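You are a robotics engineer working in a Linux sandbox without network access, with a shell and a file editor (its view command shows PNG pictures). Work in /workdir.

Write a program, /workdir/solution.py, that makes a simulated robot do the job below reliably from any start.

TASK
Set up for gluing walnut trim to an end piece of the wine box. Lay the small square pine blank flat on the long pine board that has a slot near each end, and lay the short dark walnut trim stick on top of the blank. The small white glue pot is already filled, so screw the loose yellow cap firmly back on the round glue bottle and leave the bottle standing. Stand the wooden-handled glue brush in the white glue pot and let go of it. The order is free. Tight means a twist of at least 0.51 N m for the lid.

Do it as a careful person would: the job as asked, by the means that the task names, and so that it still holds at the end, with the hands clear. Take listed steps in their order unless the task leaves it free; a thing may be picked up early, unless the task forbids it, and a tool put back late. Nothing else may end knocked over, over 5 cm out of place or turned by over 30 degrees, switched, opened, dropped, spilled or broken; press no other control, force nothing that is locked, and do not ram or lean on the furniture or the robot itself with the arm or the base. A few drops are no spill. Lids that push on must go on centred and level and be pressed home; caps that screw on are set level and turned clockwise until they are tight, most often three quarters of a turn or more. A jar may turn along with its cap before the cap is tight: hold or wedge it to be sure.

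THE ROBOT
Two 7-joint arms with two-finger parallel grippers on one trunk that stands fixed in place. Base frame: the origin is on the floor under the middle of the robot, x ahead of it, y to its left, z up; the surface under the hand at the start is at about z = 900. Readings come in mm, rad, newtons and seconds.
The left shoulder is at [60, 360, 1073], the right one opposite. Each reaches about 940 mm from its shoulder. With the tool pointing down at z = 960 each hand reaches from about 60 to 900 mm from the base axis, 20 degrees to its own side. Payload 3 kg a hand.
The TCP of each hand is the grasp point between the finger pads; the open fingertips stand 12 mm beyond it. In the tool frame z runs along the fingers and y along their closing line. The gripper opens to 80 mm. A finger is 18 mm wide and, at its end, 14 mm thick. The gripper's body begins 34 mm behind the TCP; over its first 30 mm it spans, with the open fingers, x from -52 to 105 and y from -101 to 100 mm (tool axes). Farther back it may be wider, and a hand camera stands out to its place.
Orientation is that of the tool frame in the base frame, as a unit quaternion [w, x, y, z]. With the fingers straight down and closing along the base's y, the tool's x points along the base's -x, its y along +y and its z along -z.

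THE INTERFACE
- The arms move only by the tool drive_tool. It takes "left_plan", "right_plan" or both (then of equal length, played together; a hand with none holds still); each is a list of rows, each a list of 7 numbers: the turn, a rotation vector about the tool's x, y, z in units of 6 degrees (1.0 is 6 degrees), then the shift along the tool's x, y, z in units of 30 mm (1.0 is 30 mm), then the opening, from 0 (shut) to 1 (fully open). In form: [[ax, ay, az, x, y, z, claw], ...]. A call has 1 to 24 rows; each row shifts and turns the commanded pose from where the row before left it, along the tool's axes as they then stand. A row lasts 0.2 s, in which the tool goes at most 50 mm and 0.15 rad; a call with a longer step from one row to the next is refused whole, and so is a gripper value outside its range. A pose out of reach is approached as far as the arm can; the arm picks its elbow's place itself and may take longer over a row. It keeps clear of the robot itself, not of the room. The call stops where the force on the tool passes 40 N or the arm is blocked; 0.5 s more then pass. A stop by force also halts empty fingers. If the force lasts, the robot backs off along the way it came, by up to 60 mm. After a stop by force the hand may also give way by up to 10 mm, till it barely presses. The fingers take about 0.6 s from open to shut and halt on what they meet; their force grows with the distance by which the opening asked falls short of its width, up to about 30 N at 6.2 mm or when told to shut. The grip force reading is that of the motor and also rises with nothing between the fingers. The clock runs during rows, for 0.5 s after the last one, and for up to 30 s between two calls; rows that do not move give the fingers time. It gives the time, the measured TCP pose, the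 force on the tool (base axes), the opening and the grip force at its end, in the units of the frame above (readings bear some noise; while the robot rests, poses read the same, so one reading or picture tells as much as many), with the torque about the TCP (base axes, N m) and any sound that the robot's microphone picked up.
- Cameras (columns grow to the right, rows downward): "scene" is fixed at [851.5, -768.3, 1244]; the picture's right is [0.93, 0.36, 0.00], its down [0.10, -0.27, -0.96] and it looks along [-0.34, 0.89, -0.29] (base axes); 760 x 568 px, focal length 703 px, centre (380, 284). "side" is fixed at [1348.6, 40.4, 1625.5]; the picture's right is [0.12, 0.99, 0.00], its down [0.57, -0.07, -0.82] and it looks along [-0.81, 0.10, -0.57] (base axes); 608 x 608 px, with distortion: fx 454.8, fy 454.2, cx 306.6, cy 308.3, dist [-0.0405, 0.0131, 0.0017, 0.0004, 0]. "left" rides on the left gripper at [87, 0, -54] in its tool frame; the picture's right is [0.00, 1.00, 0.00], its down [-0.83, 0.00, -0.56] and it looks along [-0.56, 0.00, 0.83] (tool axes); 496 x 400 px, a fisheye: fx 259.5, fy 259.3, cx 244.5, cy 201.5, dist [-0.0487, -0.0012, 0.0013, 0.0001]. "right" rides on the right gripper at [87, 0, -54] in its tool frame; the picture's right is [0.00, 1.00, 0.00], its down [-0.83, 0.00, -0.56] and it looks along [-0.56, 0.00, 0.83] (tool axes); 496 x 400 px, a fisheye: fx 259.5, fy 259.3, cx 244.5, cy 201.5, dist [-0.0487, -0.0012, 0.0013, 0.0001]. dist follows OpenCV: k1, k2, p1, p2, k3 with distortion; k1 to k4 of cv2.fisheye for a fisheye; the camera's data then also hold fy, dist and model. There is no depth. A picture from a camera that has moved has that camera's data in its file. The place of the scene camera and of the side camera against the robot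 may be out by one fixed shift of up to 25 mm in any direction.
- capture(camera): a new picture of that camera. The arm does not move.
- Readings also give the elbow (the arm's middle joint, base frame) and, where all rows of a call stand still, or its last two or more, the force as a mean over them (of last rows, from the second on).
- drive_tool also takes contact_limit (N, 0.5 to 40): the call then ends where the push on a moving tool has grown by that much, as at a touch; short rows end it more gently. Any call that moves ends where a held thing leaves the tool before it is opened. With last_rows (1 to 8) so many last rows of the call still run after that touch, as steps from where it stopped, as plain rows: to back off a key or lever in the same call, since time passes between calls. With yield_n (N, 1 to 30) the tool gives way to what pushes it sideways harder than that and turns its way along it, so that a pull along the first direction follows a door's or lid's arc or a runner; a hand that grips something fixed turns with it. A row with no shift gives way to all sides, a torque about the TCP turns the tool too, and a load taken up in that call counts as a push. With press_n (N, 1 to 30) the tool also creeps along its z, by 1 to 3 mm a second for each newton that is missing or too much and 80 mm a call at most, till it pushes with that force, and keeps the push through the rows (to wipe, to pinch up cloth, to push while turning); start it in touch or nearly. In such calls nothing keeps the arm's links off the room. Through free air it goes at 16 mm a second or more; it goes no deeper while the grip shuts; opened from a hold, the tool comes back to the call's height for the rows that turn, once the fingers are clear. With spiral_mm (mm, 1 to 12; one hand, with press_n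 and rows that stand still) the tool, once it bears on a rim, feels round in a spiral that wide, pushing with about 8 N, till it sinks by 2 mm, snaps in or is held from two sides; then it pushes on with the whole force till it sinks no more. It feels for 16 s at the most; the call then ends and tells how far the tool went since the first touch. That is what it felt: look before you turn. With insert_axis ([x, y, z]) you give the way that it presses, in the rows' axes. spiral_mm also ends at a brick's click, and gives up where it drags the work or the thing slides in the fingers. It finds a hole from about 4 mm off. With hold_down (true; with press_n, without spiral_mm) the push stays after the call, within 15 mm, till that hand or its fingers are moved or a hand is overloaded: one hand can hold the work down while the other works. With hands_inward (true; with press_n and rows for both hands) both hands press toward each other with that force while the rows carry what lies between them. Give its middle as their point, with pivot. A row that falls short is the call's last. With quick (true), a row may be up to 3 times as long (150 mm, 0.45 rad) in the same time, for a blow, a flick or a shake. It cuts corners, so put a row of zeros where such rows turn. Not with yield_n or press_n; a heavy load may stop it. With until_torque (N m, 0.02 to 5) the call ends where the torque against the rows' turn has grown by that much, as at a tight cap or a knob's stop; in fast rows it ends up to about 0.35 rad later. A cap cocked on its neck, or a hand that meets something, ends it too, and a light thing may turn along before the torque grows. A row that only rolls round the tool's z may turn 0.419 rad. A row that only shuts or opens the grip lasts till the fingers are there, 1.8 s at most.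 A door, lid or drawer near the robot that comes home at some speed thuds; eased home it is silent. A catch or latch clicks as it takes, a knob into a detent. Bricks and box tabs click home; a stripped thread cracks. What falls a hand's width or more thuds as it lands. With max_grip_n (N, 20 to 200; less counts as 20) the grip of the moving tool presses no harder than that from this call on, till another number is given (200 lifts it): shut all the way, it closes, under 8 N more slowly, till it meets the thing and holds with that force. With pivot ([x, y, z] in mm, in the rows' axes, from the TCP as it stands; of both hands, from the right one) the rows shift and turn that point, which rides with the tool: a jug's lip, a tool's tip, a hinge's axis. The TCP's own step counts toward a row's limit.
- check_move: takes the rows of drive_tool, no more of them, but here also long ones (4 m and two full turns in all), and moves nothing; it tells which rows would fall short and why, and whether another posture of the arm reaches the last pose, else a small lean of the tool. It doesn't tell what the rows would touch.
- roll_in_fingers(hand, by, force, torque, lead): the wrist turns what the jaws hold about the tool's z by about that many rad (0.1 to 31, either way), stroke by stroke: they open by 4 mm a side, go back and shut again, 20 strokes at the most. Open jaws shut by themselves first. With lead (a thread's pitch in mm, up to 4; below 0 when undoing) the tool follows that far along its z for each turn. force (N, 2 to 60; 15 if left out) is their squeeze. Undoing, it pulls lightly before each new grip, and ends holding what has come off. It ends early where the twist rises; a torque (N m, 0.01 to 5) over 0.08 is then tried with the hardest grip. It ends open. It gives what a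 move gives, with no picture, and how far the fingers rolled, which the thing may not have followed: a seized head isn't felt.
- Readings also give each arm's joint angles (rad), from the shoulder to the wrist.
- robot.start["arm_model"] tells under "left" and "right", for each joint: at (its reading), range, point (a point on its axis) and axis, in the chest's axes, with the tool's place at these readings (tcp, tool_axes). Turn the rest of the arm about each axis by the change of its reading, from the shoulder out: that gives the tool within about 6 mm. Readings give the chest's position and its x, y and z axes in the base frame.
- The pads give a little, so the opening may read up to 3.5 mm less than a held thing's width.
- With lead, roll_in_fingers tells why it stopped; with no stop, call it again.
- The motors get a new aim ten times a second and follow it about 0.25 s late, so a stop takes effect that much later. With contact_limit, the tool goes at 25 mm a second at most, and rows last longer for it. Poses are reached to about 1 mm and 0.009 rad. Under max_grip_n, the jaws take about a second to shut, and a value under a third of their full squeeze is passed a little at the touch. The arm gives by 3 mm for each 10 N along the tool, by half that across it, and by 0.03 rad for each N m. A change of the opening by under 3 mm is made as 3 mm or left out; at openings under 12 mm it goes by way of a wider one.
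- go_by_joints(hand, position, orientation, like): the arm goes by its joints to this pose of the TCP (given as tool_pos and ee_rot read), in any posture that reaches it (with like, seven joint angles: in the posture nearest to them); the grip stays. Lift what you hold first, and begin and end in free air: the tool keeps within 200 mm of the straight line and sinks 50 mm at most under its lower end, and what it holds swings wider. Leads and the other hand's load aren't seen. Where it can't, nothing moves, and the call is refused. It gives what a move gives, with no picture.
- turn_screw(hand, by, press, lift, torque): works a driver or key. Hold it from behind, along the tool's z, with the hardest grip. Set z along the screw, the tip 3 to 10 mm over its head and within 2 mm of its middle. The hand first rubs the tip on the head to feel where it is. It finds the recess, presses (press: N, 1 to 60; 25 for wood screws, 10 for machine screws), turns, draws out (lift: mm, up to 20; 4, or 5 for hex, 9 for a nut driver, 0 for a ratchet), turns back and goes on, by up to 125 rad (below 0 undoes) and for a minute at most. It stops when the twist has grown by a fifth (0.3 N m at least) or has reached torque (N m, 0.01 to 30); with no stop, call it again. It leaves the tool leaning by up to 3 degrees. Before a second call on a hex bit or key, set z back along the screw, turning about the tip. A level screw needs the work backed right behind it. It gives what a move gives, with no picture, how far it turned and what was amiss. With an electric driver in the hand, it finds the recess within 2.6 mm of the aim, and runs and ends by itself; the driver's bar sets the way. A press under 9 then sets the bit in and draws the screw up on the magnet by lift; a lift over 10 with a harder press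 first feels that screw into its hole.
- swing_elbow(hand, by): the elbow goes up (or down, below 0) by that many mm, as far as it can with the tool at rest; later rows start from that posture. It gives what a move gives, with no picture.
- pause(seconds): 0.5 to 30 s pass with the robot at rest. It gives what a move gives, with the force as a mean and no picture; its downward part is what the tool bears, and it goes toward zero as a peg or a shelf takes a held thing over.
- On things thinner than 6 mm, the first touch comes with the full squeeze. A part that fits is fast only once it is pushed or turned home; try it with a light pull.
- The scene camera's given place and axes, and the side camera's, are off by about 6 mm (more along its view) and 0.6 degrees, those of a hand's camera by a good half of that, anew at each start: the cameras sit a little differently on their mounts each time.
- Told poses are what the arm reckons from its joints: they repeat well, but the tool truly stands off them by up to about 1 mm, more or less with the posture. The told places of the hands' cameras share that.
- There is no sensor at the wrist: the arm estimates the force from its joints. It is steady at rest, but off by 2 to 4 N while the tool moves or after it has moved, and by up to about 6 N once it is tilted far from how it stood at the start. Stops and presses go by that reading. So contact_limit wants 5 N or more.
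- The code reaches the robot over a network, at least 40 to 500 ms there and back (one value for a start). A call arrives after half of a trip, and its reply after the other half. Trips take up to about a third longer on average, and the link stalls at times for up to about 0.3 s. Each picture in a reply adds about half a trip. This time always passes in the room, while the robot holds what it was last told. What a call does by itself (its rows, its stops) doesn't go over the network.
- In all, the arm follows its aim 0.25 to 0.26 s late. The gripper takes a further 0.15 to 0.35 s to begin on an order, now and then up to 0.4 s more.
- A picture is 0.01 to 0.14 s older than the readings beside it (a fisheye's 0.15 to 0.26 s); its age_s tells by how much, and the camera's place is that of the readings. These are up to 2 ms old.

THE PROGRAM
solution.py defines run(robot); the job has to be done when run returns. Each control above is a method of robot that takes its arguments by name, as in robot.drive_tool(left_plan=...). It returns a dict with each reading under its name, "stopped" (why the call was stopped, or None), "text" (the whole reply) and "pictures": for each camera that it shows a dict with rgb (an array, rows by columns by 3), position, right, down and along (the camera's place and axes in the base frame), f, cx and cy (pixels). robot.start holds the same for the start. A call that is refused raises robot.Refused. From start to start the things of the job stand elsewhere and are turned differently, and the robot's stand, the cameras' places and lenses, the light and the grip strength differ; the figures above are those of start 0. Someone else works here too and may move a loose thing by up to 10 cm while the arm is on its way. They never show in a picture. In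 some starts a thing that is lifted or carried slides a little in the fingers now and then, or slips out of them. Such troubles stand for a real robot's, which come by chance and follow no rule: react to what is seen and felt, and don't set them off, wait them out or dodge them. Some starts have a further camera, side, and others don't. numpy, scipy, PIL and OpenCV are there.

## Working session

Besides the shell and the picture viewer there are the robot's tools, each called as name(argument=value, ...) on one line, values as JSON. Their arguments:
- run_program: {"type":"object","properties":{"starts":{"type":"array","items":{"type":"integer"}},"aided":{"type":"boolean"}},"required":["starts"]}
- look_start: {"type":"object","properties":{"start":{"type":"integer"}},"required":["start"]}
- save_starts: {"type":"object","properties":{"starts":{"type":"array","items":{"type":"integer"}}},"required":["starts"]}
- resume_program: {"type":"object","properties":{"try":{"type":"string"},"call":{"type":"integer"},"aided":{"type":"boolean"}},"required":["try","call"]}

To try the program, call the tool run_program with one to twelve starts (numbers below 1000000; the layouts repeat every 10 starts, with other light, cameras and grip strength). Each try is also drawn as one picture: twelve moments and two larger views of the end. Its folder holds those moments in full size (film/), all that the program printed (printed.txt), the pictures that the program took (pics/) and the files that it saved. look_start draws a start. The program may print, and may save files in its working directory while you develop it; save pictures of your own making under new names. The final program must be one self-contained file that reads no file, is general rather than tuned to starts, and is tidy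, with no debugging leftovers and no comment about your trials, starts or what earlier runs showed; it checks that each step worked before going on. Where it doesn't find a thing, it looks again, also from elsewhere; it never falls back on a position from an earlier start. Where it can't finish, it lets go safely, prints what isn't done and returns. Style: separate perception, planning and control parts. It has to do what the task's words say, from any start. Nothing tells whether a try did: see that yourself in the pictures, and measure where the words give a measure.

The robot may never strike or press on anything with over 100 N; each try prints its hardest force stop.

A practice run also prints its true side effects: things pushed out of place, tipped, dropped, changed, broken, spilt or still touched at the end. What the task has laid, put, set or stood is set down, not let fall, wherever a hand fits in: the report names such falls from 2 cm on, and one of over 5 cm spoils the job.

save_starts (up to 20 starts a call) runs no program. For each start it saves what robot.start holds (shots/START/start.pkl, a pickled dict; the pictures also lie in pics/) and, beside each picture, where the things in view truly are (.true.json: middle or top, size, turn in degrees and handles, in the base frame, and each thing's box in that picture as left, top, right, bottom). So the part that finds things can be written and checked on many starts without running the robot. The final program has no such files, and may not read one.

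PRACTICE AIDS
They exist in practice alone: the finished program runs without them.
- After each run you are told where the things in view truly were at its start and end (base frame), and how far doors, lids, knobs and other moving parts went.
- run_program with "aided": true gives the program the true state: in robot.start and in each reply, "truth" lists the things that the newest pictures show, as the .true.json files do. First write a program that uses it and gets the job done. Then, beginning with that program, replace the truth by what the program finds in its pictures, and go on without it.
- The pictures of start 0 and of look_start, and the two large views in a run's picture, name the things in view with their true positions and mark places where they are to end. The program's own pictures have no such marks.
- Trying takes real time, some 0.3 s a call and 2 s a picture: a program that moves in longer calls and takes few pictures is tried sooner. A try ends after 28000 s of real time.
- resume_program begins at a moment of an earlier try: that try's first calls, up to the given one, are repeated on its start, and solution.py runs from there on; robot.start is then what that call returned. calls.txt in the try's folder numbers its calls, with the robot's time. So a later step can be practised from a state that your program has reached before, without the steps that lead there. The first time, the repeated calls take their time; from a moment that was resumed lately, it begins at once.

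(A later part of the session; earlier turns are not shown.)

```bash
cd /workdir/dev; cat p6_ways.py p7_rig.py
```

```text
# ---------------------------------------------------------------- planning: the ways of doing each step

ENTRY = 1160.0
CAP_GRIP, CAP_SEAT = 17.0, 154.5
STROKE = 110.0
OVERHANG, BITE = 27.0, 18.0
SIDEWAYS = np.array([0.0, 1.0, 0.0])


def eye_over(point, yaw, tilt=0.0, distance=0.0):
    """The tool's pose whose camera looks at a point from a distance, `tilt` away from straight down towards `yaw`."""
    pose = Pose.down(np.zeros(3), yaw, 34 - tilt)
    camera = pose @ CAMERA
    return pose.shifted(point - camera.p - camera.R[:, 2] * distance)


def pitched(point, yaw, pitch):
    """A frame whose x points towards `yaw` and dips by `pitch`."""
    return Pose(np.asarray(point, float), turn(UP, yaw) @ turn(SIDEWAYS, pitch))


def load_of(thing, tool):
    """A thing as points in the frame of the tool that holds it."""
    length, width, height = thing.size
    if thing.name in ROUND:
        skin = [heading(angle) * length / 2 + UP * z for angle in range(0, 360, 30)
                for z in np.linspace(0, height, int(height / 25) + 2)]
    else:
        skin = box_skin([-length / 2, -width / 2, 0], [length / 2, width / 2, height], 20)
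    return with_radius(tool.local(thing.frame.carry(skin)), 0)


@dataclass(frozen=True)
class Grip:
    """How the fingers come down on a thing, in the thing's frame."""
    yaw: float
    lean: float
    opening: float
    along: float = 0.0
    cost: float = 0.0

    def pose(self, thing):
        lowest = 1.5 + 12 * np.cos(np.radians(self.lean)) + 9 * abs(np.sin(np.radians(self.lean)))
        height = {"cap": CAP_GRIP, "bottle": 161.0, "capped bottle": 166.0}.get(thing.name, lowest)
        return Pose.down(thing.frame.carry([self.along, 0, height]), thing.yaw + self.yaw, self.lean)


def grips(name, leans=(0, -18, 18, -30, 30)):
    if name in ROUND:
        return [Grip(yaw, lean, 60, 0, abs(lean) / 25) for yaw in range(0, 360, 30) for lean in leans]
    return [Grip(yaw, lean, WIDTHS[name] + play, along, abs(lean) / 25 + abs(along) / 25 + (22 - play) / 20)
            for yaw in (0, 180) for lean in leans for play in (22, 11) for along in (0, -25, 25)]


BRUSH_GRIPS = [Grip(yaw, lean, WIDTHS["brush"] + play, along, cost + (22 - play) / 20 + abs(along + 50) / 30)
               for yaw, lean, cost in ((180, 10, 0), (0, -10, 0), (180, 0, 0), (0, 0, 0), (180, 20, 0.6), (0, -20, 0.6), (180, 30, 1.5))
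               for play in (22, 11) for along in (-50, -66, -25)]
LOW_CARRY = 14.0


def carries(weight=1.0):
    """Higher and wider ways to carry a thing: ((rise, bulge), cost)."""
    return tuple(((rise, bulge), weight * ((rise - LOW_CARRY) / 100 + abs(bulge) / 200))
                 for rise, bulge in ((50, 0), (LOW_CARRY, 130), (LOW_CARRY, -130), (110, 0), (50, 180), (50, -180), (190, 0)))


def midway(start, end, bulge, height):
    across = np.cross(UP, end - start)
    return at_height((start + end) / 2 + bulge * across / (np.linalg.norm(across) + 1e-6), height)


class Ways:
    """Lists the plans for each step; the planner picks among them."""

    def __init__(self, planner):
        self.planner = planner

    @property
    def things(self):
        return self.planner.space.things

    def entry(self, hand, pose, height=ENTRY):
        """A stop in free air over a pose, drawn in towards the shoulder if it is far out."""
        outward = at_height(pose.p - self.planner.arms[hand].shoulder, 0)
        inward = unit(outward) * max(0, np.linalg.norm(outward) - 620) * 0.5
        return Stop(Pose(at_height(pose.p - inward, max(height, pose.p[2] + 20)), pose.R))

    @staticmethod
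    def surveys(hand, eye, yaw):
        return [Plan(hand, partial(dict, eye=Stop(eye_over(eye, yaw + swing, tilt))), abs(swing) / 60 + tilt / 30)
                for swing in range(-135, 181, 45) for tilt in (0, 15)]

    @staticmethod
    def looks(point, yaw):
        """Ways to look at a point from free air, best towards `yaw`."""
        return [Plan(hand, partial(dict, eye=Stop(eye_over(point, yaw + swing, tilt, 330 / np.cos(np.radians(tilt))))),
                     abs(swing) / 40 + abs(tilt - 22) / 25)
                for hand in HANDS for swing in range(-150, 181, 30) for tilt in (22, 8, 36)]

    def dips(self, hand, point, yaw):
        """Ways to bring the hand low over a point for a picture."""
        poses = {(swing, height): Pose.down(point + UP * height, yaw + swing) for swing in range(-60, 61, 30) for height in (100, 170)}
        return [Plan(hand, partial(dict, entry=self.entry(hand, pose), low=Stop(pose)), abs(swing) / 60 + height / 100)
                for (swing, height), pose in poses.items()]

    def picking(self, hand, name, grip):
        pose = grip.pose(self.things[name])
        hover = pose.backed(75).shifted(-pose.R[:, 0] * (45 if name in ROUND else 0))
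        return {"entry": self.entry(hand, hover), "hover": Stop(hover),
                "above": Stop(pose.backed(30), grip.opening, (name,)), "grip": Stop(pose, grip.opening, (name,))}

    def moving(self, hand, name, grip, place, rise=LOW_CARRY, bulge=0):
        """Picks a thing up and sets it down as `place()` tells."""
        stops = self.picking(hand, name, grip)
        thing, goal, pose = self.things[name], place(), stops["grip"].pose
        in_thing = thing.frame.inverse() @ pose
        held = partial(Stop, opening=WIDTHS[thing.name], touching=(name,), load=load_of(thing, pose))
        height = max(thing.foot[2], goal.foot[2]) + rise
        via = pitched(midway(thing.foot, goal.foot, bulge, height), thing.yaw + wrap(goal.yaw - thing.yaw) / 2, 0)
        down = goal.frame @ in_thing
        resting = (name, *supports(self.things, goal))
        return stops | {"lift": held(pose.raised(height - thing.foot[2]), touching=(name, *supports(self.things, thing))),
                        "via": held(via @ in_thing),
                        "over": held(down.raised(height - goal.foot[2])),
                        "set": held(down, touching=resting),
                        "away": Stop(down.backed(50), grip.opening, resting)}

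    def moves(self, name, places):
        """Ways to bring a thing to one of the places, each given as (function, cost)."""
        return [Plan(hand, partial(self.moving, hand, name, grip, place), grip.cost + cost, carries(3 if name == "bottle" else 1))
                for hand in HANDS for grip in grips(name) for place, cost in places]

    def spare_places(self, name):
        """Roomy places on the bench for a thing that has to be moved first, in turn handy for both arms and for each."""
        space, thing = self.planner.space, self.things[name]
        spots = space.bench.grid.points(BENCH + 8)[::4, ::4][space.bench.bare[::4, ::4]]
        with space.supposing(**{name: None}):
            room = np.minimum(space.room(spots[:, None], 0), space.bench.depth(spots) + 20) - thing.size[0] / 2
            from_bottle = self.things["bottle"].distance(spots) if "bottle" in self.things else np.inf
        costs = (np.maximum(70 - room, 0) / 40 + np.maximum(170 - from_bottle, 0) / 40
                 + np.linalg.norm(spots - thing.foot, axis=1) / 400)
        costs[(room < 20) | (space.bench.depth(spots) < 55)] = np.inf
        left, right = (np.maximum(np.abs(np.linalg.norm((spots - arm.shoulder)[:, :2], axis=1) - 520) - 100, 0) / 80
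                       for arm in self.planner.arms.values())
        for reach in [left + right, left, right] * 5:
            best = (costs + reach).argmin()
            if costs[best] + reach[best] < 6:
                costs[np.linalg.norm(spots - spots[best], axis=1) < 110] = np.inf
                yield replace(thing, foot=at_height(spots[best], BENCH))

    def trim_layings(self):
        def on_blank(yaw):
            return Thing("trim", self.things["blank"].top, self.things["blank"].yaw + yaw)

        swing = self.things["blank"].yaw - self.things["trim"].yaw
        return self.moves("trim", [(partial(on_blank, yaw), abs(wrap(swing + yaw)) / 200 + yaw % 90 / 100)
                                   for yaw in range(0, 360, 45)])

    def standing(self, hand, grip, facing, rise=LOW_CARRY, bulge=0):
        """Picks the brush up by its handle and stands it on its bristles, its upper side towards `facing`."""
        stops = self.picking(hand, "brush", grip)
        brush, pot, pose = self.things["brush"], self.things["pot"], stops["grip"].pose
        tip = brush.frame @ Pose(brush.size * [0.5, 0, 0.5], np.eye(3))
        in_tip = tip.inverse() @ pose
        held = partial(Stop, opening=WIDTHS["brush"], touching=("brush",), load=load_of(brush, pose))
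        near = pot.top + UP * 18 + heading(facing) * 70
        start, swing = tip.p + UP * (rise + 10), wrap(facing - brush.yaw)
        via = midway(start, near, bulge, max(start[2], near[2] - 15))
        down = pitched(pot.foot + UP * POT_FLOOR, facing, 90) @ in_tip
        return stops | {"lift": held(pose.raised(rise + 10), touching=("brush", *supports(self.things, brush))),
                        "turning": held(pitched((start + via) / 2, brush.yaw + swing / 2, 15) @ in_tip),
                        "turned": held(pitched(via, facing, 45) @ in_tip),
                        "tipped": held(pitched((via + near) / 2, facing, 80) @ in_tip),
                        "near": held(pitched(near, facing, 90) @ in_tip),
                        "over": held(down.raised(near[2] - pot.foot[2] - POT_FLOOR)),
                        "set": held(down, touching=("brush", "pot")),
                        "away": Stop(down.backed(60), 44, ("brush",))}

    def brush_standings(self):
        outward = {hand: bearing(self.things["pot"].foot - self.planner.arms[hand].shoulder) for hand in HANDS}
        return [Plan(hand, partial(self.standing, hand, grip, facing),
                     grip.cost + abs(wrap(facing - self.things["brush"].yaw)) / 300, carries())
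                for hand in HANDS for grip in BRUSH_GRIPS for facing in range(0, 360, 20) if abs(wrap(facing - outward[hand])) > 50]

    def holding(self, hand, yaw, height):
        """Takes the bottle round its body from the side, the camera uppermost."""
        pose = Pose.facing(self.things["bottle"].foot + UP * height, heading(yaw), UP).backed(3)
        hover = pose.backed(60).raised(190 - height)
        return {"entry": self.entry(hand, hover.backed(20), 1200), "hover": Stop(hover),
                "front": Stop(pose.backed(45), 80, ("bottle",)), "grip": Stop(pose, 80, ("bottle",))}

    def bottle_holdings(self, hands):
        return [Plan(hand, partial(self.holding, hand, yaw, height), (height - 78) / 20)
                for hand in hands for yaw in range(0, 360, 15) for height in (78, 87)]

    def seating(self, yaw, load=NO_LOAD):
        """Seats the cap with the tool towards `yaw` and gives it one stroke."""
        seat = Pose.down(self.things["bottle"].foot + UP * (CAP_SEAT + CAP_GRIP), yaw)
        close = partial(Stop, opening=WIDTHS["cap"], touching=("cap", "bottle", "holder"))
        return {"near": Stop(seat.raised(52).shifted(-seat.R[:, 0] * 50), WIDTHS["cap"], ("cap",), load),
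                "over": close(seat.raised(24)), "seat": close(seat), "wound": close(seat.swung(UP, -STROKE))}

    def regripping(self, hand, yaw):
        """Comes to a cap that sits on the neck already."""
        stops = self.seating(yaw)
        hover = stops.pop("near").pose
        return {"entry": self.entry(hand, hover), "hover": Stop(hover)} | stops

    def regrips(self, hand):
        return [Plan(hand, partial(self.regripping, hand, yaw)) for yaw in range(0, 360, 45)]

    def capping(self, hand, grip, yaw):
        stops = self.picking(hand, "cap", grip)
        cap, pose = self.things["cap"], stops["grip"].pose
        seating = self.seating(yaw, load_of(cap, pose))
        lifted = replace(seating["near"], pose=Pose(at_height(pose.p, seating["near"].pose.p[2]), pose.R))
        return stops | {"lift": replace(lifted, touching=("cap", *supports(self.things, cap)))} | seating

    def cappings(self, hand):
        return [Plan(hand, partial(self.capping, hand, grip, grip.yaw + swing), abs(swing) / 150)
                for grip in grips("cap", (0,)) for swing in range(-135, 136, 45)]

    def dragging(self, hand, goal, yaw, bulge=0):
        """Slides the blank to a place with two fingertips pressed on it."""
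        blank = self.things["blank"]
        inward = self.planner.space.bench.front.R[:, 0]
        end = Pose.down(goal.top + UP * 12 + inward * 7, yaw)
        in_blank = goal.frame.inverse() @ end
        start = blank.frame @ in_blank
        via = pitched(midway(blank.foot, goal.foot, 0, blank.foot[2]) + inward * bulge,
                      blank.yaw + wrap(goal.yaw - blank.yaw) / 2, 0)
        pressed = partial(Stop, opening=44, touching=("blank",) + supports(self.things, goal), load=load_of(blank, start))
        return {"entry": self.entry(hand, start.raised(100)), "hover": Stop(start.raised(100)),
                "above": Stop(start.raised(25), 44), "touch": pressed(start), "via": pressed(via @ in_blank),
                "end": pressed(end), "away": Stop(end.raised(100), 44, ("blank",))}

    def blank_drags(self, goal):
        return [Plan(hand, partial(self.dragging, hand, goal, goal.yaw + yaw), 0.0, (((60,), 0.6), ((130,), 1.3)))
                for hand in HANDS for yaw in range(0, 360, 30)]

    def edge_places(self):
        """Places with the blank jutting over the bench's front edge: (blank, the side that juts out, cost)."""
        blank, front = self.things["blank"], self.planner.space.bench.front
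        for shift, skew, side in itertools.product(range(-400, 401, 40), (0, -15, 15, -30, 30), range(4)):
            yaw = bearing(front.R[:, 0]) + skew
            swing = wrap(yaw - 90 * side - blank.yaw)
            middle = front.carry([-OVERHANG + abs(skew) / 15, front.local(blank.foot)[1] + shift, 0])
            place = Thing("blank", middle + heading(yaw) * blank.size[side % 2] / 2, blank.yaw + swing)
            if abs(swing) <= 55:
                yield place, side, abs(shift) / 200 + abs(swing) / 90 + abs(skew) / 25

    def taking(self, hand, blank, side, roll):
        """Takes the blank by its faces on the side that juts out."""
        inward = heading(blank.yaw + 90 * side)
        middle = (blank.foot + blank.top) / 2
        pose = Pose.facing(middle + inward * (BITE - 12 - blank.size[side % 2] / 2), inward, roll * np.cross(UP, inward))
        if blank.foot[2] > BENCH + 2 or self.planner.space.bench.depth(pose.carry([[-9, 0, 12], [9, 0, 12]])).max() > -2:
            return None
        hover = pose.backed(70).raised(110)
        return {"entry": self.entry(hand, hover, 1200), "hover": Stop(hover),
                "front": Stop(pose.backed(45), 48, ("blank",)), "grip": Stop(pose, 48, ("blank",)),
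                "lift": Stop(pose.raised(8), WIDTHS["blank"], ("blank",), load_of(blank, pose))}

    def edge_takings(self):
        return [Plan(hand, partial(self.taking, hand, place, side, roll), cost)
                for place, side, cost in self.edge_places() for hand in HANDS for roll in (1, -1)]

    def laying(self, hand, side, roll, quarter, rise=LOW_CARRY, bulge=0):
        """Takes the blank, stands its far edge on the board and lets it down on the lower finger."""
        blank, board = self.things["blank"], self.things["board"]
        stops = self.taking(hand, blank, side, roll)
        if stops is None:
            return None
        yaw, length = blank.yaw + 90 * side, blank.size[side % 2]
        edge = pitched(blank.foot + heading(yaw) * length / 2, yaw, 0)
        in_edge = edge.inverse() @ stops["grip"].pose
        facing = board.yaw + 90 * quarter
        rest = board.top + heading(facing) * (length / 2 - 14)
        height = board.top[2] + rise
        carried = {"tipping": (edge.p + UP * 12, yaw, 22), "tipped": (at_height(edge.p, height), yaw, 45),
                   "via": (midway(edge.p, rest, bulge, height), yaw + wrap(facing - yaw) / 2, 45),
                   "over": (at_height(rest, height), facing, 45)}
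        stops |= {name: replace(stops["lift"], pose=pitched(*each) @ in_edge) for name, each in carried.items()}
        down = pitched(rest + UP * 0.5, facing, 42) @ in_edge
        stops["set"] = replace(stops["lift"], pose=down, touching=("blank", "board"))
        slopes = 42 - np.degrees(np.arcsin((80 - WIDTHS["blank"]) / 2 / length)), np.degrees(np.arcsin(22 / length))
        ledge, low_ledge = (pitched(rest, facing, slope).carry([-length, 0, 0]) for slope in slopes)
        steep = down.swung(np.cross(UP, heading(facing)), 20, ledge)
        low = steep.shifted(low_ledge - ledge)
        out = low.shifted(-heading(facing) * 22)
        opened = {"steep": steep, "low": low, "out": out, "away": out.backed(50)}
        return stops | {name: Stop(each, 80, ("blank", "board")) for name, each in opened.items()}

    def blank_layings(self, hands=HANDS, sides=range(4), rolls=(1, -1)):
        blank, board = self.things["blank"], self.things["board"]
        swings = {(side, quarter): abs(wrap(board.yaw + 90 * (quarter - side) - blank.yaw)) for side in sides for quarter in range(4)}
        return [Plan(hand, partial(self.laying, hand, side, roll, quarter), swing / 200, carries(1.5))
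                for hand in hands for (side, quarter), swing in swings.items() if swing < 140 for roll in rolls]
# ---------------------------------------------------------------- control

BRISK, CAREFUL, STEADY, SLOW = 32.0, 22.0, 14.0, 5.0


class Rig:
    """The robot's calls, in terms of poses. Paces are in mm for each row."""

    def __init__(self, robot):
        self.robot, self.readings = robot, dict(robot.start)
        self.claws = {hand: min(1.0, self.width(hand) / 80) for hand in HANDS}
        self.mounts = {hand: Pose(np.zeros(3), np.eye(3)) for hand in HANDS}

    def call(self, control, **arguments):
        try:
            reply = getattr(self.robot, control)(**arguments)
        except self.robot.Refused as refusal:
            raise Trouble(f"{control} was refused: {refusal}") from refusal
        self.readings.update(reply)
        return reply

    def pose(self, hand):
        w, x, y, z = self.readings[hand + "_ee_rot"]
        return Pose(np.array(self.readings[hand + "_tool_pos"], float), Rotation.from_quat([x, y, z, w]).as_matrix())

    def posture(self, hand):
        return np.array(self.readings[hand + "_joint angles"], float)

    def width(self, hand):
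        return float(self.readings[hand + "_width"])

    def rows(self, hand, poses):
        rows = []
        for before, after in zip([self.pose(hand)] + poses, poses):
            step = before.inverse() @ after
            spin = Rotation.from_matrix(step.R).as_rotvec() / np.radians(6)
            rows.append([float(value) for value in (*spin, *step.p / 30, self.claws[hand])])
        return rows

    def drive(self, hand, poses, **options):
        """Runs the tool through closely spaced poses; tells why it was stopped, if it was."""
        rows = self.rows(hand, poses)
        for first in range(0, len(rows), 24):
            stopped = self.call("drive_tool", **{hand + "_plan": rows[first:first + 24]}, **options)["stopped"]
            if stopped:
                return stopped
        return None

    def move(self, hand, goal, pace=BRISK, within=4.0):
        """Goes straight to a pose through free air, and corrects until it is there."""
        for _ in range(4):
            stopped = self.drive(hand, self.pose(hand).line_to(goal, pace, min(8.0, pace / 2)))
            if stopped:
                raise Trouble(f"the {hand} hand was stopped: {stopped}")
            distance, angle = self.pose(hand).gap(goal)
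            if distance <= within and angle <= max(within / 2, 0.3):
                return
            pace = min(pace, STEADY)
        if distance > max(within, 2.5) or angle > max(within, 2):
            raise Trouble(f"the {hand} hand fell short by {distance:.0f} mm and {angle:.0f} degrees")

    def jaws(self, hand, opening, rows=1):
        """Sets the opening (0 grips) and gives the width reached."""
        self.claws[hand] = min(1.0, opening / 80)
        self.drive(hand, [self.pose(hand)] * rows)
        return self.width(hand)

    def swing(self, hand, pose, posture):
        """Goes by the joints to a posture nearby; tells whether the robot agreed to."""
        x, y, z, w = Rotation.from_matrix(pose.R).as_quat().tolist()
        try:
            reply = self.call("go_by_joints", hand=hand, position=pose.p.tolist(), orientation=[w, x, y, z], like=posture.tolist())
        except Trouble:
            return False
        if reply["stopped"]:
            raise Trouble(f"the {hand} arm was stopped: {reply['stopped']}")
        return True

    def press(self, hand, force, rows=6, **options):
        """Creeps along the fingers until they push with this force."""
        return self.drive(hand, [self.pose(hand)] * rows, press_n=force, **options)

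    def borne(self, hand):
        """The upward force on the tool at rest."""
        return self.call("pause", seconds=0.6)[hand + "_mean force"][2]

    def twist(self, hand, count=8):
        """The torque about the vertical on the tool at rest."""
        return float(np.mean([self.call("pause", seconds=0.5)[hand + "_moment"][2] for _ in range(count)]))

    def tighten(self, hand, wanted):
        """Turns clockwise in small steps until the twist, measured at rest, is the one wanted; gives the twist reached."""
        slack, twist = self.twist(hand), 0.0
        for _ in range(4):
            self.drive(hand, [self.pose(hand).swung(UP, -2)])
            twist = max(twist, self.twist(hand) - slack)
            if twist >= wanted:
                break
        return twist

    def touch_down(self, hand, pose, *flights):
        """Lowers what the hand holds through flights of heights over a pose; gives the height at which it is borne, if it is."""
        for first, *heights in flights:
            self.move(hand, pose.raised(first), SLOW, 0.8)
            free = self.borne(hand)
            for height in heights:
                self.drive(hand, self.pose(hand).line_to(pose.raised(height), 2, 1))
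                if self.borne(hand) - free > 3:
                    return self.pose(hand).p[2] - pose.p[2]
        return None

    def ease_open(self, hand):
        """Lets go without a jolt: the pads first only just leave what they hold."""
        width = self.width(hand)
        self.jaws(hand, width + 1.7, 12)
        self.jaws(hand, width + 5, 6)

    def look(self, hand):
        self.call("pause", seconds=0.5)
        return View(hand, self.call("capture", camera=hand)["pictures"][hand], self.width(hand), self.mounts)
```

```bash
cd /workdir/dev; cat p8_worker.py
```

```text
# ---------------------------------------------------------------- the job: moving about and keeping track of things

THINGS = ("board", "bottle", "pot", "cap", "brush", "trim", "blank")


class Mover:
    """Moves the arms along checked ways."""

    def __init__(self, robot):
        self.rig = Rig(robot)
        chest = Pose(np.array(robot.start["chest position"], float), np.array(robot.start["chest axes"], float).T)
        self.arms = {hand: Arm(robot.start["arm_model"][hand], chest) for hand in HANDS}
        self.planner = Planner(self.arms)
        self.ways = Ways(self.planner)
        self.rests = {hand: self.rest_posture(hand) for hand in HANDS}
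        self.held = {}
        self.trails = {hand: [] for hand in HANDS}
        self.openings = {hand: 80.0 for hand in HANDS}

    @property
    def space(self):
        return self.planner.space

    @property
    def things(self):
        return self.space.things

    def rest_posture(self, hand):
        arm = self.arms[hand]
        outward = 50 * np.sign(arm.shoulder[1])
        pose = Pose.down(at_height(arm.shoulder + 380 * heading(outward), 1330), outward)
        return min(arm.postures(pose), key=lambda posture: abs(posture[2]) + abs(posture[4]))

    def body(self, hand):
        return self.planner.body(hand, self.rig.posture(hand))

    def obstacle(self, hand):
        """An arm as it stands in the other's way; a hand that holds something is a thing of its own."""
        return self.body(hand)[:-len(HAND_HULL)] if hand in self.held else self.body(hand)

    def feasible(self, plans, bodies=None):
        """The plans that work, with the other arm at rest unless it holds something or its body is given."""
        usual = {hand: self.obstacle(hand) if hand in self.held else self.planner.body(hand, self.rests[hand]) for hand in HANDS}
        return self.planner.feasible(plans, {hand: self.rig.posture(hand) for hand in HANDS}, usual | (bodies or {}))

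    def best(self, plans, bodies=None):
        return next(self.feasible(plans, bodies), None)

    def passable(self, hand, stops):
        return self.planner.passable(hand, stops, self.rig.posture(hand), self.obstacle(other(hand)))

    def travel(self, hand, goal):
        """Brings the arm to a posture in short hops; tells whether there was a way."""
        arm = self.arms[hand]
        for _ in range(4):
            start = self.rig.posture(hand)
            route = self.planner.route(hand, start, goal, Stop(None, self.rig.width(hand)), self.body(other(hand)))
            if route is None:
                return False
            hops = []
            for a, b in zip([start] + route, route):
                count = int((np.abs(b - a) / [0.7, 0.6, 0.7, 0.7, 1.0, 0.9, 2.0]).max()) + 1
                hops += list(np.linspace(a, b, count + 1)[1:])
            for done, hop in enumerate(hops, 1):
                if not self.rig.swing(hand, arm.pose(hop), hop):
                    if not self.passable(hand, {"here": Stop(self.rig.pose(hand)), "there": Stop(arm.pose(hop))}):
                        return False
                    self.rig.drive(hand, self.rig.pose(hand).line_to(arm.pose(hop), BRISK, 8))
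                if done < len(hops) and np.abs(self.rig.posture(hand) - hop).max() > 0.3:
                    break
            else:
                return self.rig.pose(hand).gap(arm.pose(goal))[0] < 25
        return False

    def rest(self, hand):
        if np.abs(self.rig.posture(hand) - self.rests[hand]).max() > 0.3 and not self.travel(hand, self.rests[hand]):
            raise Trouble(f"the {hand} arm finds no way to its rest")

    def onward(self, plan, after):
        """The rest of a plan from where the arm is and with the things where they are now known to be; None if it fails."""
        stops = plan.draft()
        if stops is None:
            return None
        remaining = dict(itertools.dropwhile(lambda item: item[0] != after, stops.items()))
        remaining[after] = replace(stops[after], pose=self.rig.pose(plan.hand))
        return replace(plan, stops=stops) if self.passable(plan.hand, remaining) else None

    def begin(self, plans):
        """Brings a hand to the first stop of the first plan that it finds a way to and can go on with."""
        for plan in itertools.islice(plans, 8):
            if other(plan.hand) not in self.held:
                self.rest(other(plan.hand))
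            first = next(iter(plan.stops))
            if self.travel(plan.hand, plan.postures[first]) and self.onward(plan, first):
                return plan
        return None

    def go(self, plan, *names, pace=BRISK, within=4.0):
        for name in names:
            self.trails[plan.hand].append(self.rig.pose(plan.hand))
            self.rig.move(plan.hand, plan[name], pace, within)

    def grip(self, hand, name, width):
        self.openings[hand] = self.rig.width(hand)
        reached = self.rig.jaws(hand, 0)
        if not width - 6 < reached < width + 3:
            self.rig.jaws(hand, self.openings[hand])
            raise Trouble(f"the fingers closed to {reached:.0f} mm on the {name}")
        self.held[hand], self.trails[hand] = name, []

    def release(self, hand, opening):
        self.rig.jaws(hand, min(opening, self.rig.width(hand) + 7))
        self.held.pop(hand, None)
        self.rig.jaws(hand, opening)

    def withdraw(self, hand):
        """Backs the hand out and lifts it into free air."""
        pose, opening = self.rig.pose(hand), self.rig.width(hand)
        top = ENTRY + 40 * (1 + pose.R[2, 2])
        if pose.p[2] < top - 25:
            near = tuple(name for name, thing in self.things.items()
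                         if thing.distance(pose.carry(hand_balls(opening)[:, :3])).min() < 4)
            exits = [self.exit_stops(hand, back, top - lower, near) for lower in (0, 30, 60, 90) for back in (30, 0, 70)]
            plan = Plan(hand, None, stops=next((stops for stops in exits if self.passable(hand, stops)), exits[6]))
            self.go(plan, "back", pace=STEADY, within=20)
            self.go(plan, "up", pace=CAREFUL, within=40)
        self.rig.jaws(hand, 80)

    def exit_stops(self, hand, back, height, touching):
        pose = self.rig.pose(hand)
        stop = partial(Stop, opening=self.rig.width(hand), touching=touching)
        return {"here": stop(pose), "back": stop(pose.backed(back)), "up": stop(self.ways.entry(hand, pose.backed(back), height).pose)}


class Watcher(Mover):
    """Finds the things and keeps track of where they are."""

    def __init__(self, robot):
        super().__init__(robot)
        self.missing = set(THINGS)

    def stations(self, shift):
        """Places for survey pictures on a triangular lattice: (hand, eye, yaw)."""
        stations = []
        for row, column in itertools.product(range(-1, 5), range(-6, 7)):
            eye = np.array([50 + 170.0 * row + shift, 200.0 * column + 100 * (row % 2) + shift, SURVEY_HEIGHT])
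            hand = "left" if eye[1] >= 0 else "right"
            outward = (eye - self.arms[hand].shoulder)[:2]
            if 260 < np.linalg.norm(outward) < 770 and (row > 0 or abs(eye[1]) > 500):
                yaw = bearing(outward) + (180 if np.linalg.norm(outward) > 600 else 90 * (column % 3 - 1))
                stations.append((hand, eye, yaw))
        return stations

    def visit(self, stations):
        views = []
        for hand in HANDS:
            left = [station[1:] for station in stations if station[0] == hand]
            while left:
                eye, yaw = left.pop(int(np.argmin([np.linalg.norm(eye - self.rig.pose(hand).p) for eye, _ in left])))
                if self.begin(self.feasible(self.ways.surveys(hand, eye, yaw))):
                    views.append(self.rig.look(hand))
        return views

    @staticmethod
    def overlooks(bench, eye):
        top = bench.grid.points(BENCH)[bench.bare]
        return bench.depth(eye) > -120 and np.linalg.norm((top - eye)[:, :2], axis=1).min() < 220

    def survey(self):
        """Maps the bench outwards from where the hands start, and finds the things on it."""
        starts = [self.rig.pose(hand) for hand in HANDS]
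        for hand, pose in zip(HANDS, starts):
            self.rig.move(hand, Pose(at_height(pose.p, 1300), pose.R), within=15)
        stations, views = self.stations(0), []
        due = [n for n, (_, eye, _) in enumerate(stations) if min(np.linalg.norm((eye - pose.p)[:2]) for pose in starts) < 240]
        visited = set()
        while due:
            views += self.visit([stations[n] for n in due])
            visited.update(due)
            calibrate(views, self.rig.mounts)
            bench = map_bench(views)
            due = [n for n, (_, eye, _) in enumerate(stations) if n not in visited and self.overlooks(bench, eye)]
        self.planner.space = Space(bench)
        calibrate(views + self.low_views(), self.rig.mounts)
        found = {}
        for shift in (None, 60, -60):
            views = views if shift is None else self.sweep(shift)
            for name in (name for name in THINGS if name not in found):
                thing = search(views, name, bench.whole(2.5), found, bench)
                found.update({name: thing} if certain(thing) else {})
            self.missing -= set(found)
            if not self.missing:
                break
        self.planner.space = Space(bench, found)

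    def sweep(self, shift):
        """New survey pictures of the whole bench."""
        return self.visit([station for station in self.stations(shift) if self.overlooks(self.space.bench, station[1])])

    def low_views(self):
        """Close pictures of bare bench from opposite sides, which pin down the cameras' places."""
        bench, views = self.space.bench, []
        inland = ndimage.distance_transform_edt(bench.bare, bench.grid.cell)
        spots = bench.grid.points(BENCH)
        for hand in HANDS:
            outward = (spots - self.arms[hand].shoulder)[..., :2]
            merit = np.minimum(inland, 120) - np.abs(np.linalg.norm(outward, axis=-1) - 560) / 2
            spot = spots[np.unravel_index(np.where(bench.bare, merit, -np.inf).argmax(), merit.shape)]
            for swing in (-90, 90):
                plan = self.begin(self.feasible(self.ways.dips(hand, spot, bearing(spot - self.arms[hand].shoulder) + swing)))
                if plan:
                    self.go(plan, "low")
                    views.append(self.rig.look(hand))
                    self.go(plan, "entry")
        return views

    def others(self, name):
        return {each: self.things[each] for each in THINGS if each in self.things and each != name}

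    def locate(self, views, name, radius):
        """The best match for a thing: where it was, or else within the radius."""
        thing = fit(views, self.things[name])
        if certain(thing):
            return thing
        return search(views, thing.name, Grid.around(self.things[name].foot, radius, 2.5), self.others(name), self.space.bench)

    def views_round(self, point, count=3):
        views = []
        first = bearing(point - self.arms[HANDS[int(point[1] < 0)]].shoulder)
        for n in range(count):
            plan = self.begin(self.feasible(self.ways.looks(point, first + 360 * (n - 1) / count)))
            views += [self.rig.look(plan.hand)] if plan else []
        return views

    def inspect(self, *names):
        """Looks round the first thing's last place, and over the whole bench for any that is not found there."""
        views, everywhere = self.views_round(self.things[names[0]].foot), None
        for name in names:
            thing = self.locate(views, name, 200)
            if not certain(thing):
                everywhere = everywhere or self.sweep(self.planner.random.uniform(-60, 60))
                thing = search(everywhere, thing.name, self.space.bench.whole(2.5), self.others(name), self.space.bench)
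            if not certain(thing):
                raise Trouble(f"the {name} is not to be seen")
            self.things[name] = thing

    def watch(self, hand, exactly=None, roughly=None, load=NO_LOAD):
        """Looks once and notes what has been moved. A named thing must still be where it was, and may be measured anew."""
        view = self.rig.look(hand)
        if len(load):
            view.hide(self.rig.pose(hand).carry(load[:, :3]))
        for name, known in self.others(self.held.get(hand)).items():
            ray, wanted = known.top - view.pose.p, name in (exactly, roughly)
            if known.name not in OUTLINES or not (wanted or np.linalg.norm(ray[:2]) < min(-2.2 * ray[2], 400)):
                continue
            seen = fit([view], known)
            if name == exactly and certain(seen):
                self.things[name] = seen
            if certain(seen) or seen.sighted < (0.3 if wanted else 0.65):
                continue
            elsewhere = self.locate([view], name, 140)
            moved = certain(elsewhere, 0.12) and np.linalg.norm(elsewhere.foot - known.foot) > 7
            if moved:
                self.things[name] = elsewhere
            if wanted and (moved or np.mean(seen.matches) < 0.45):
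                raise Trouble(f"the {name} is not where it was")

    def approach(self, plans, name, measure=True):
        """Brings a hand to the hover stop of a plan, checking by sight on the way that the plan still holds."""
        plan = self.begin(plans)
        if plan is None:
            raise Trouble(f"no way to the {name} was found")
        self.watch(plan.hand)
        plan = self.renewed(plan, "entry")
        self.go(plan, "hover", within=6)
        self.watch(plan.hand, exactly=name if measure else None)
        return self.renewed(plan, "hover")

    def renewed(self, plan, after):
        plan = self.onward(plan, after)
        if plan is None:
            raise Trouble("the way on is blocked")
        return plan
```

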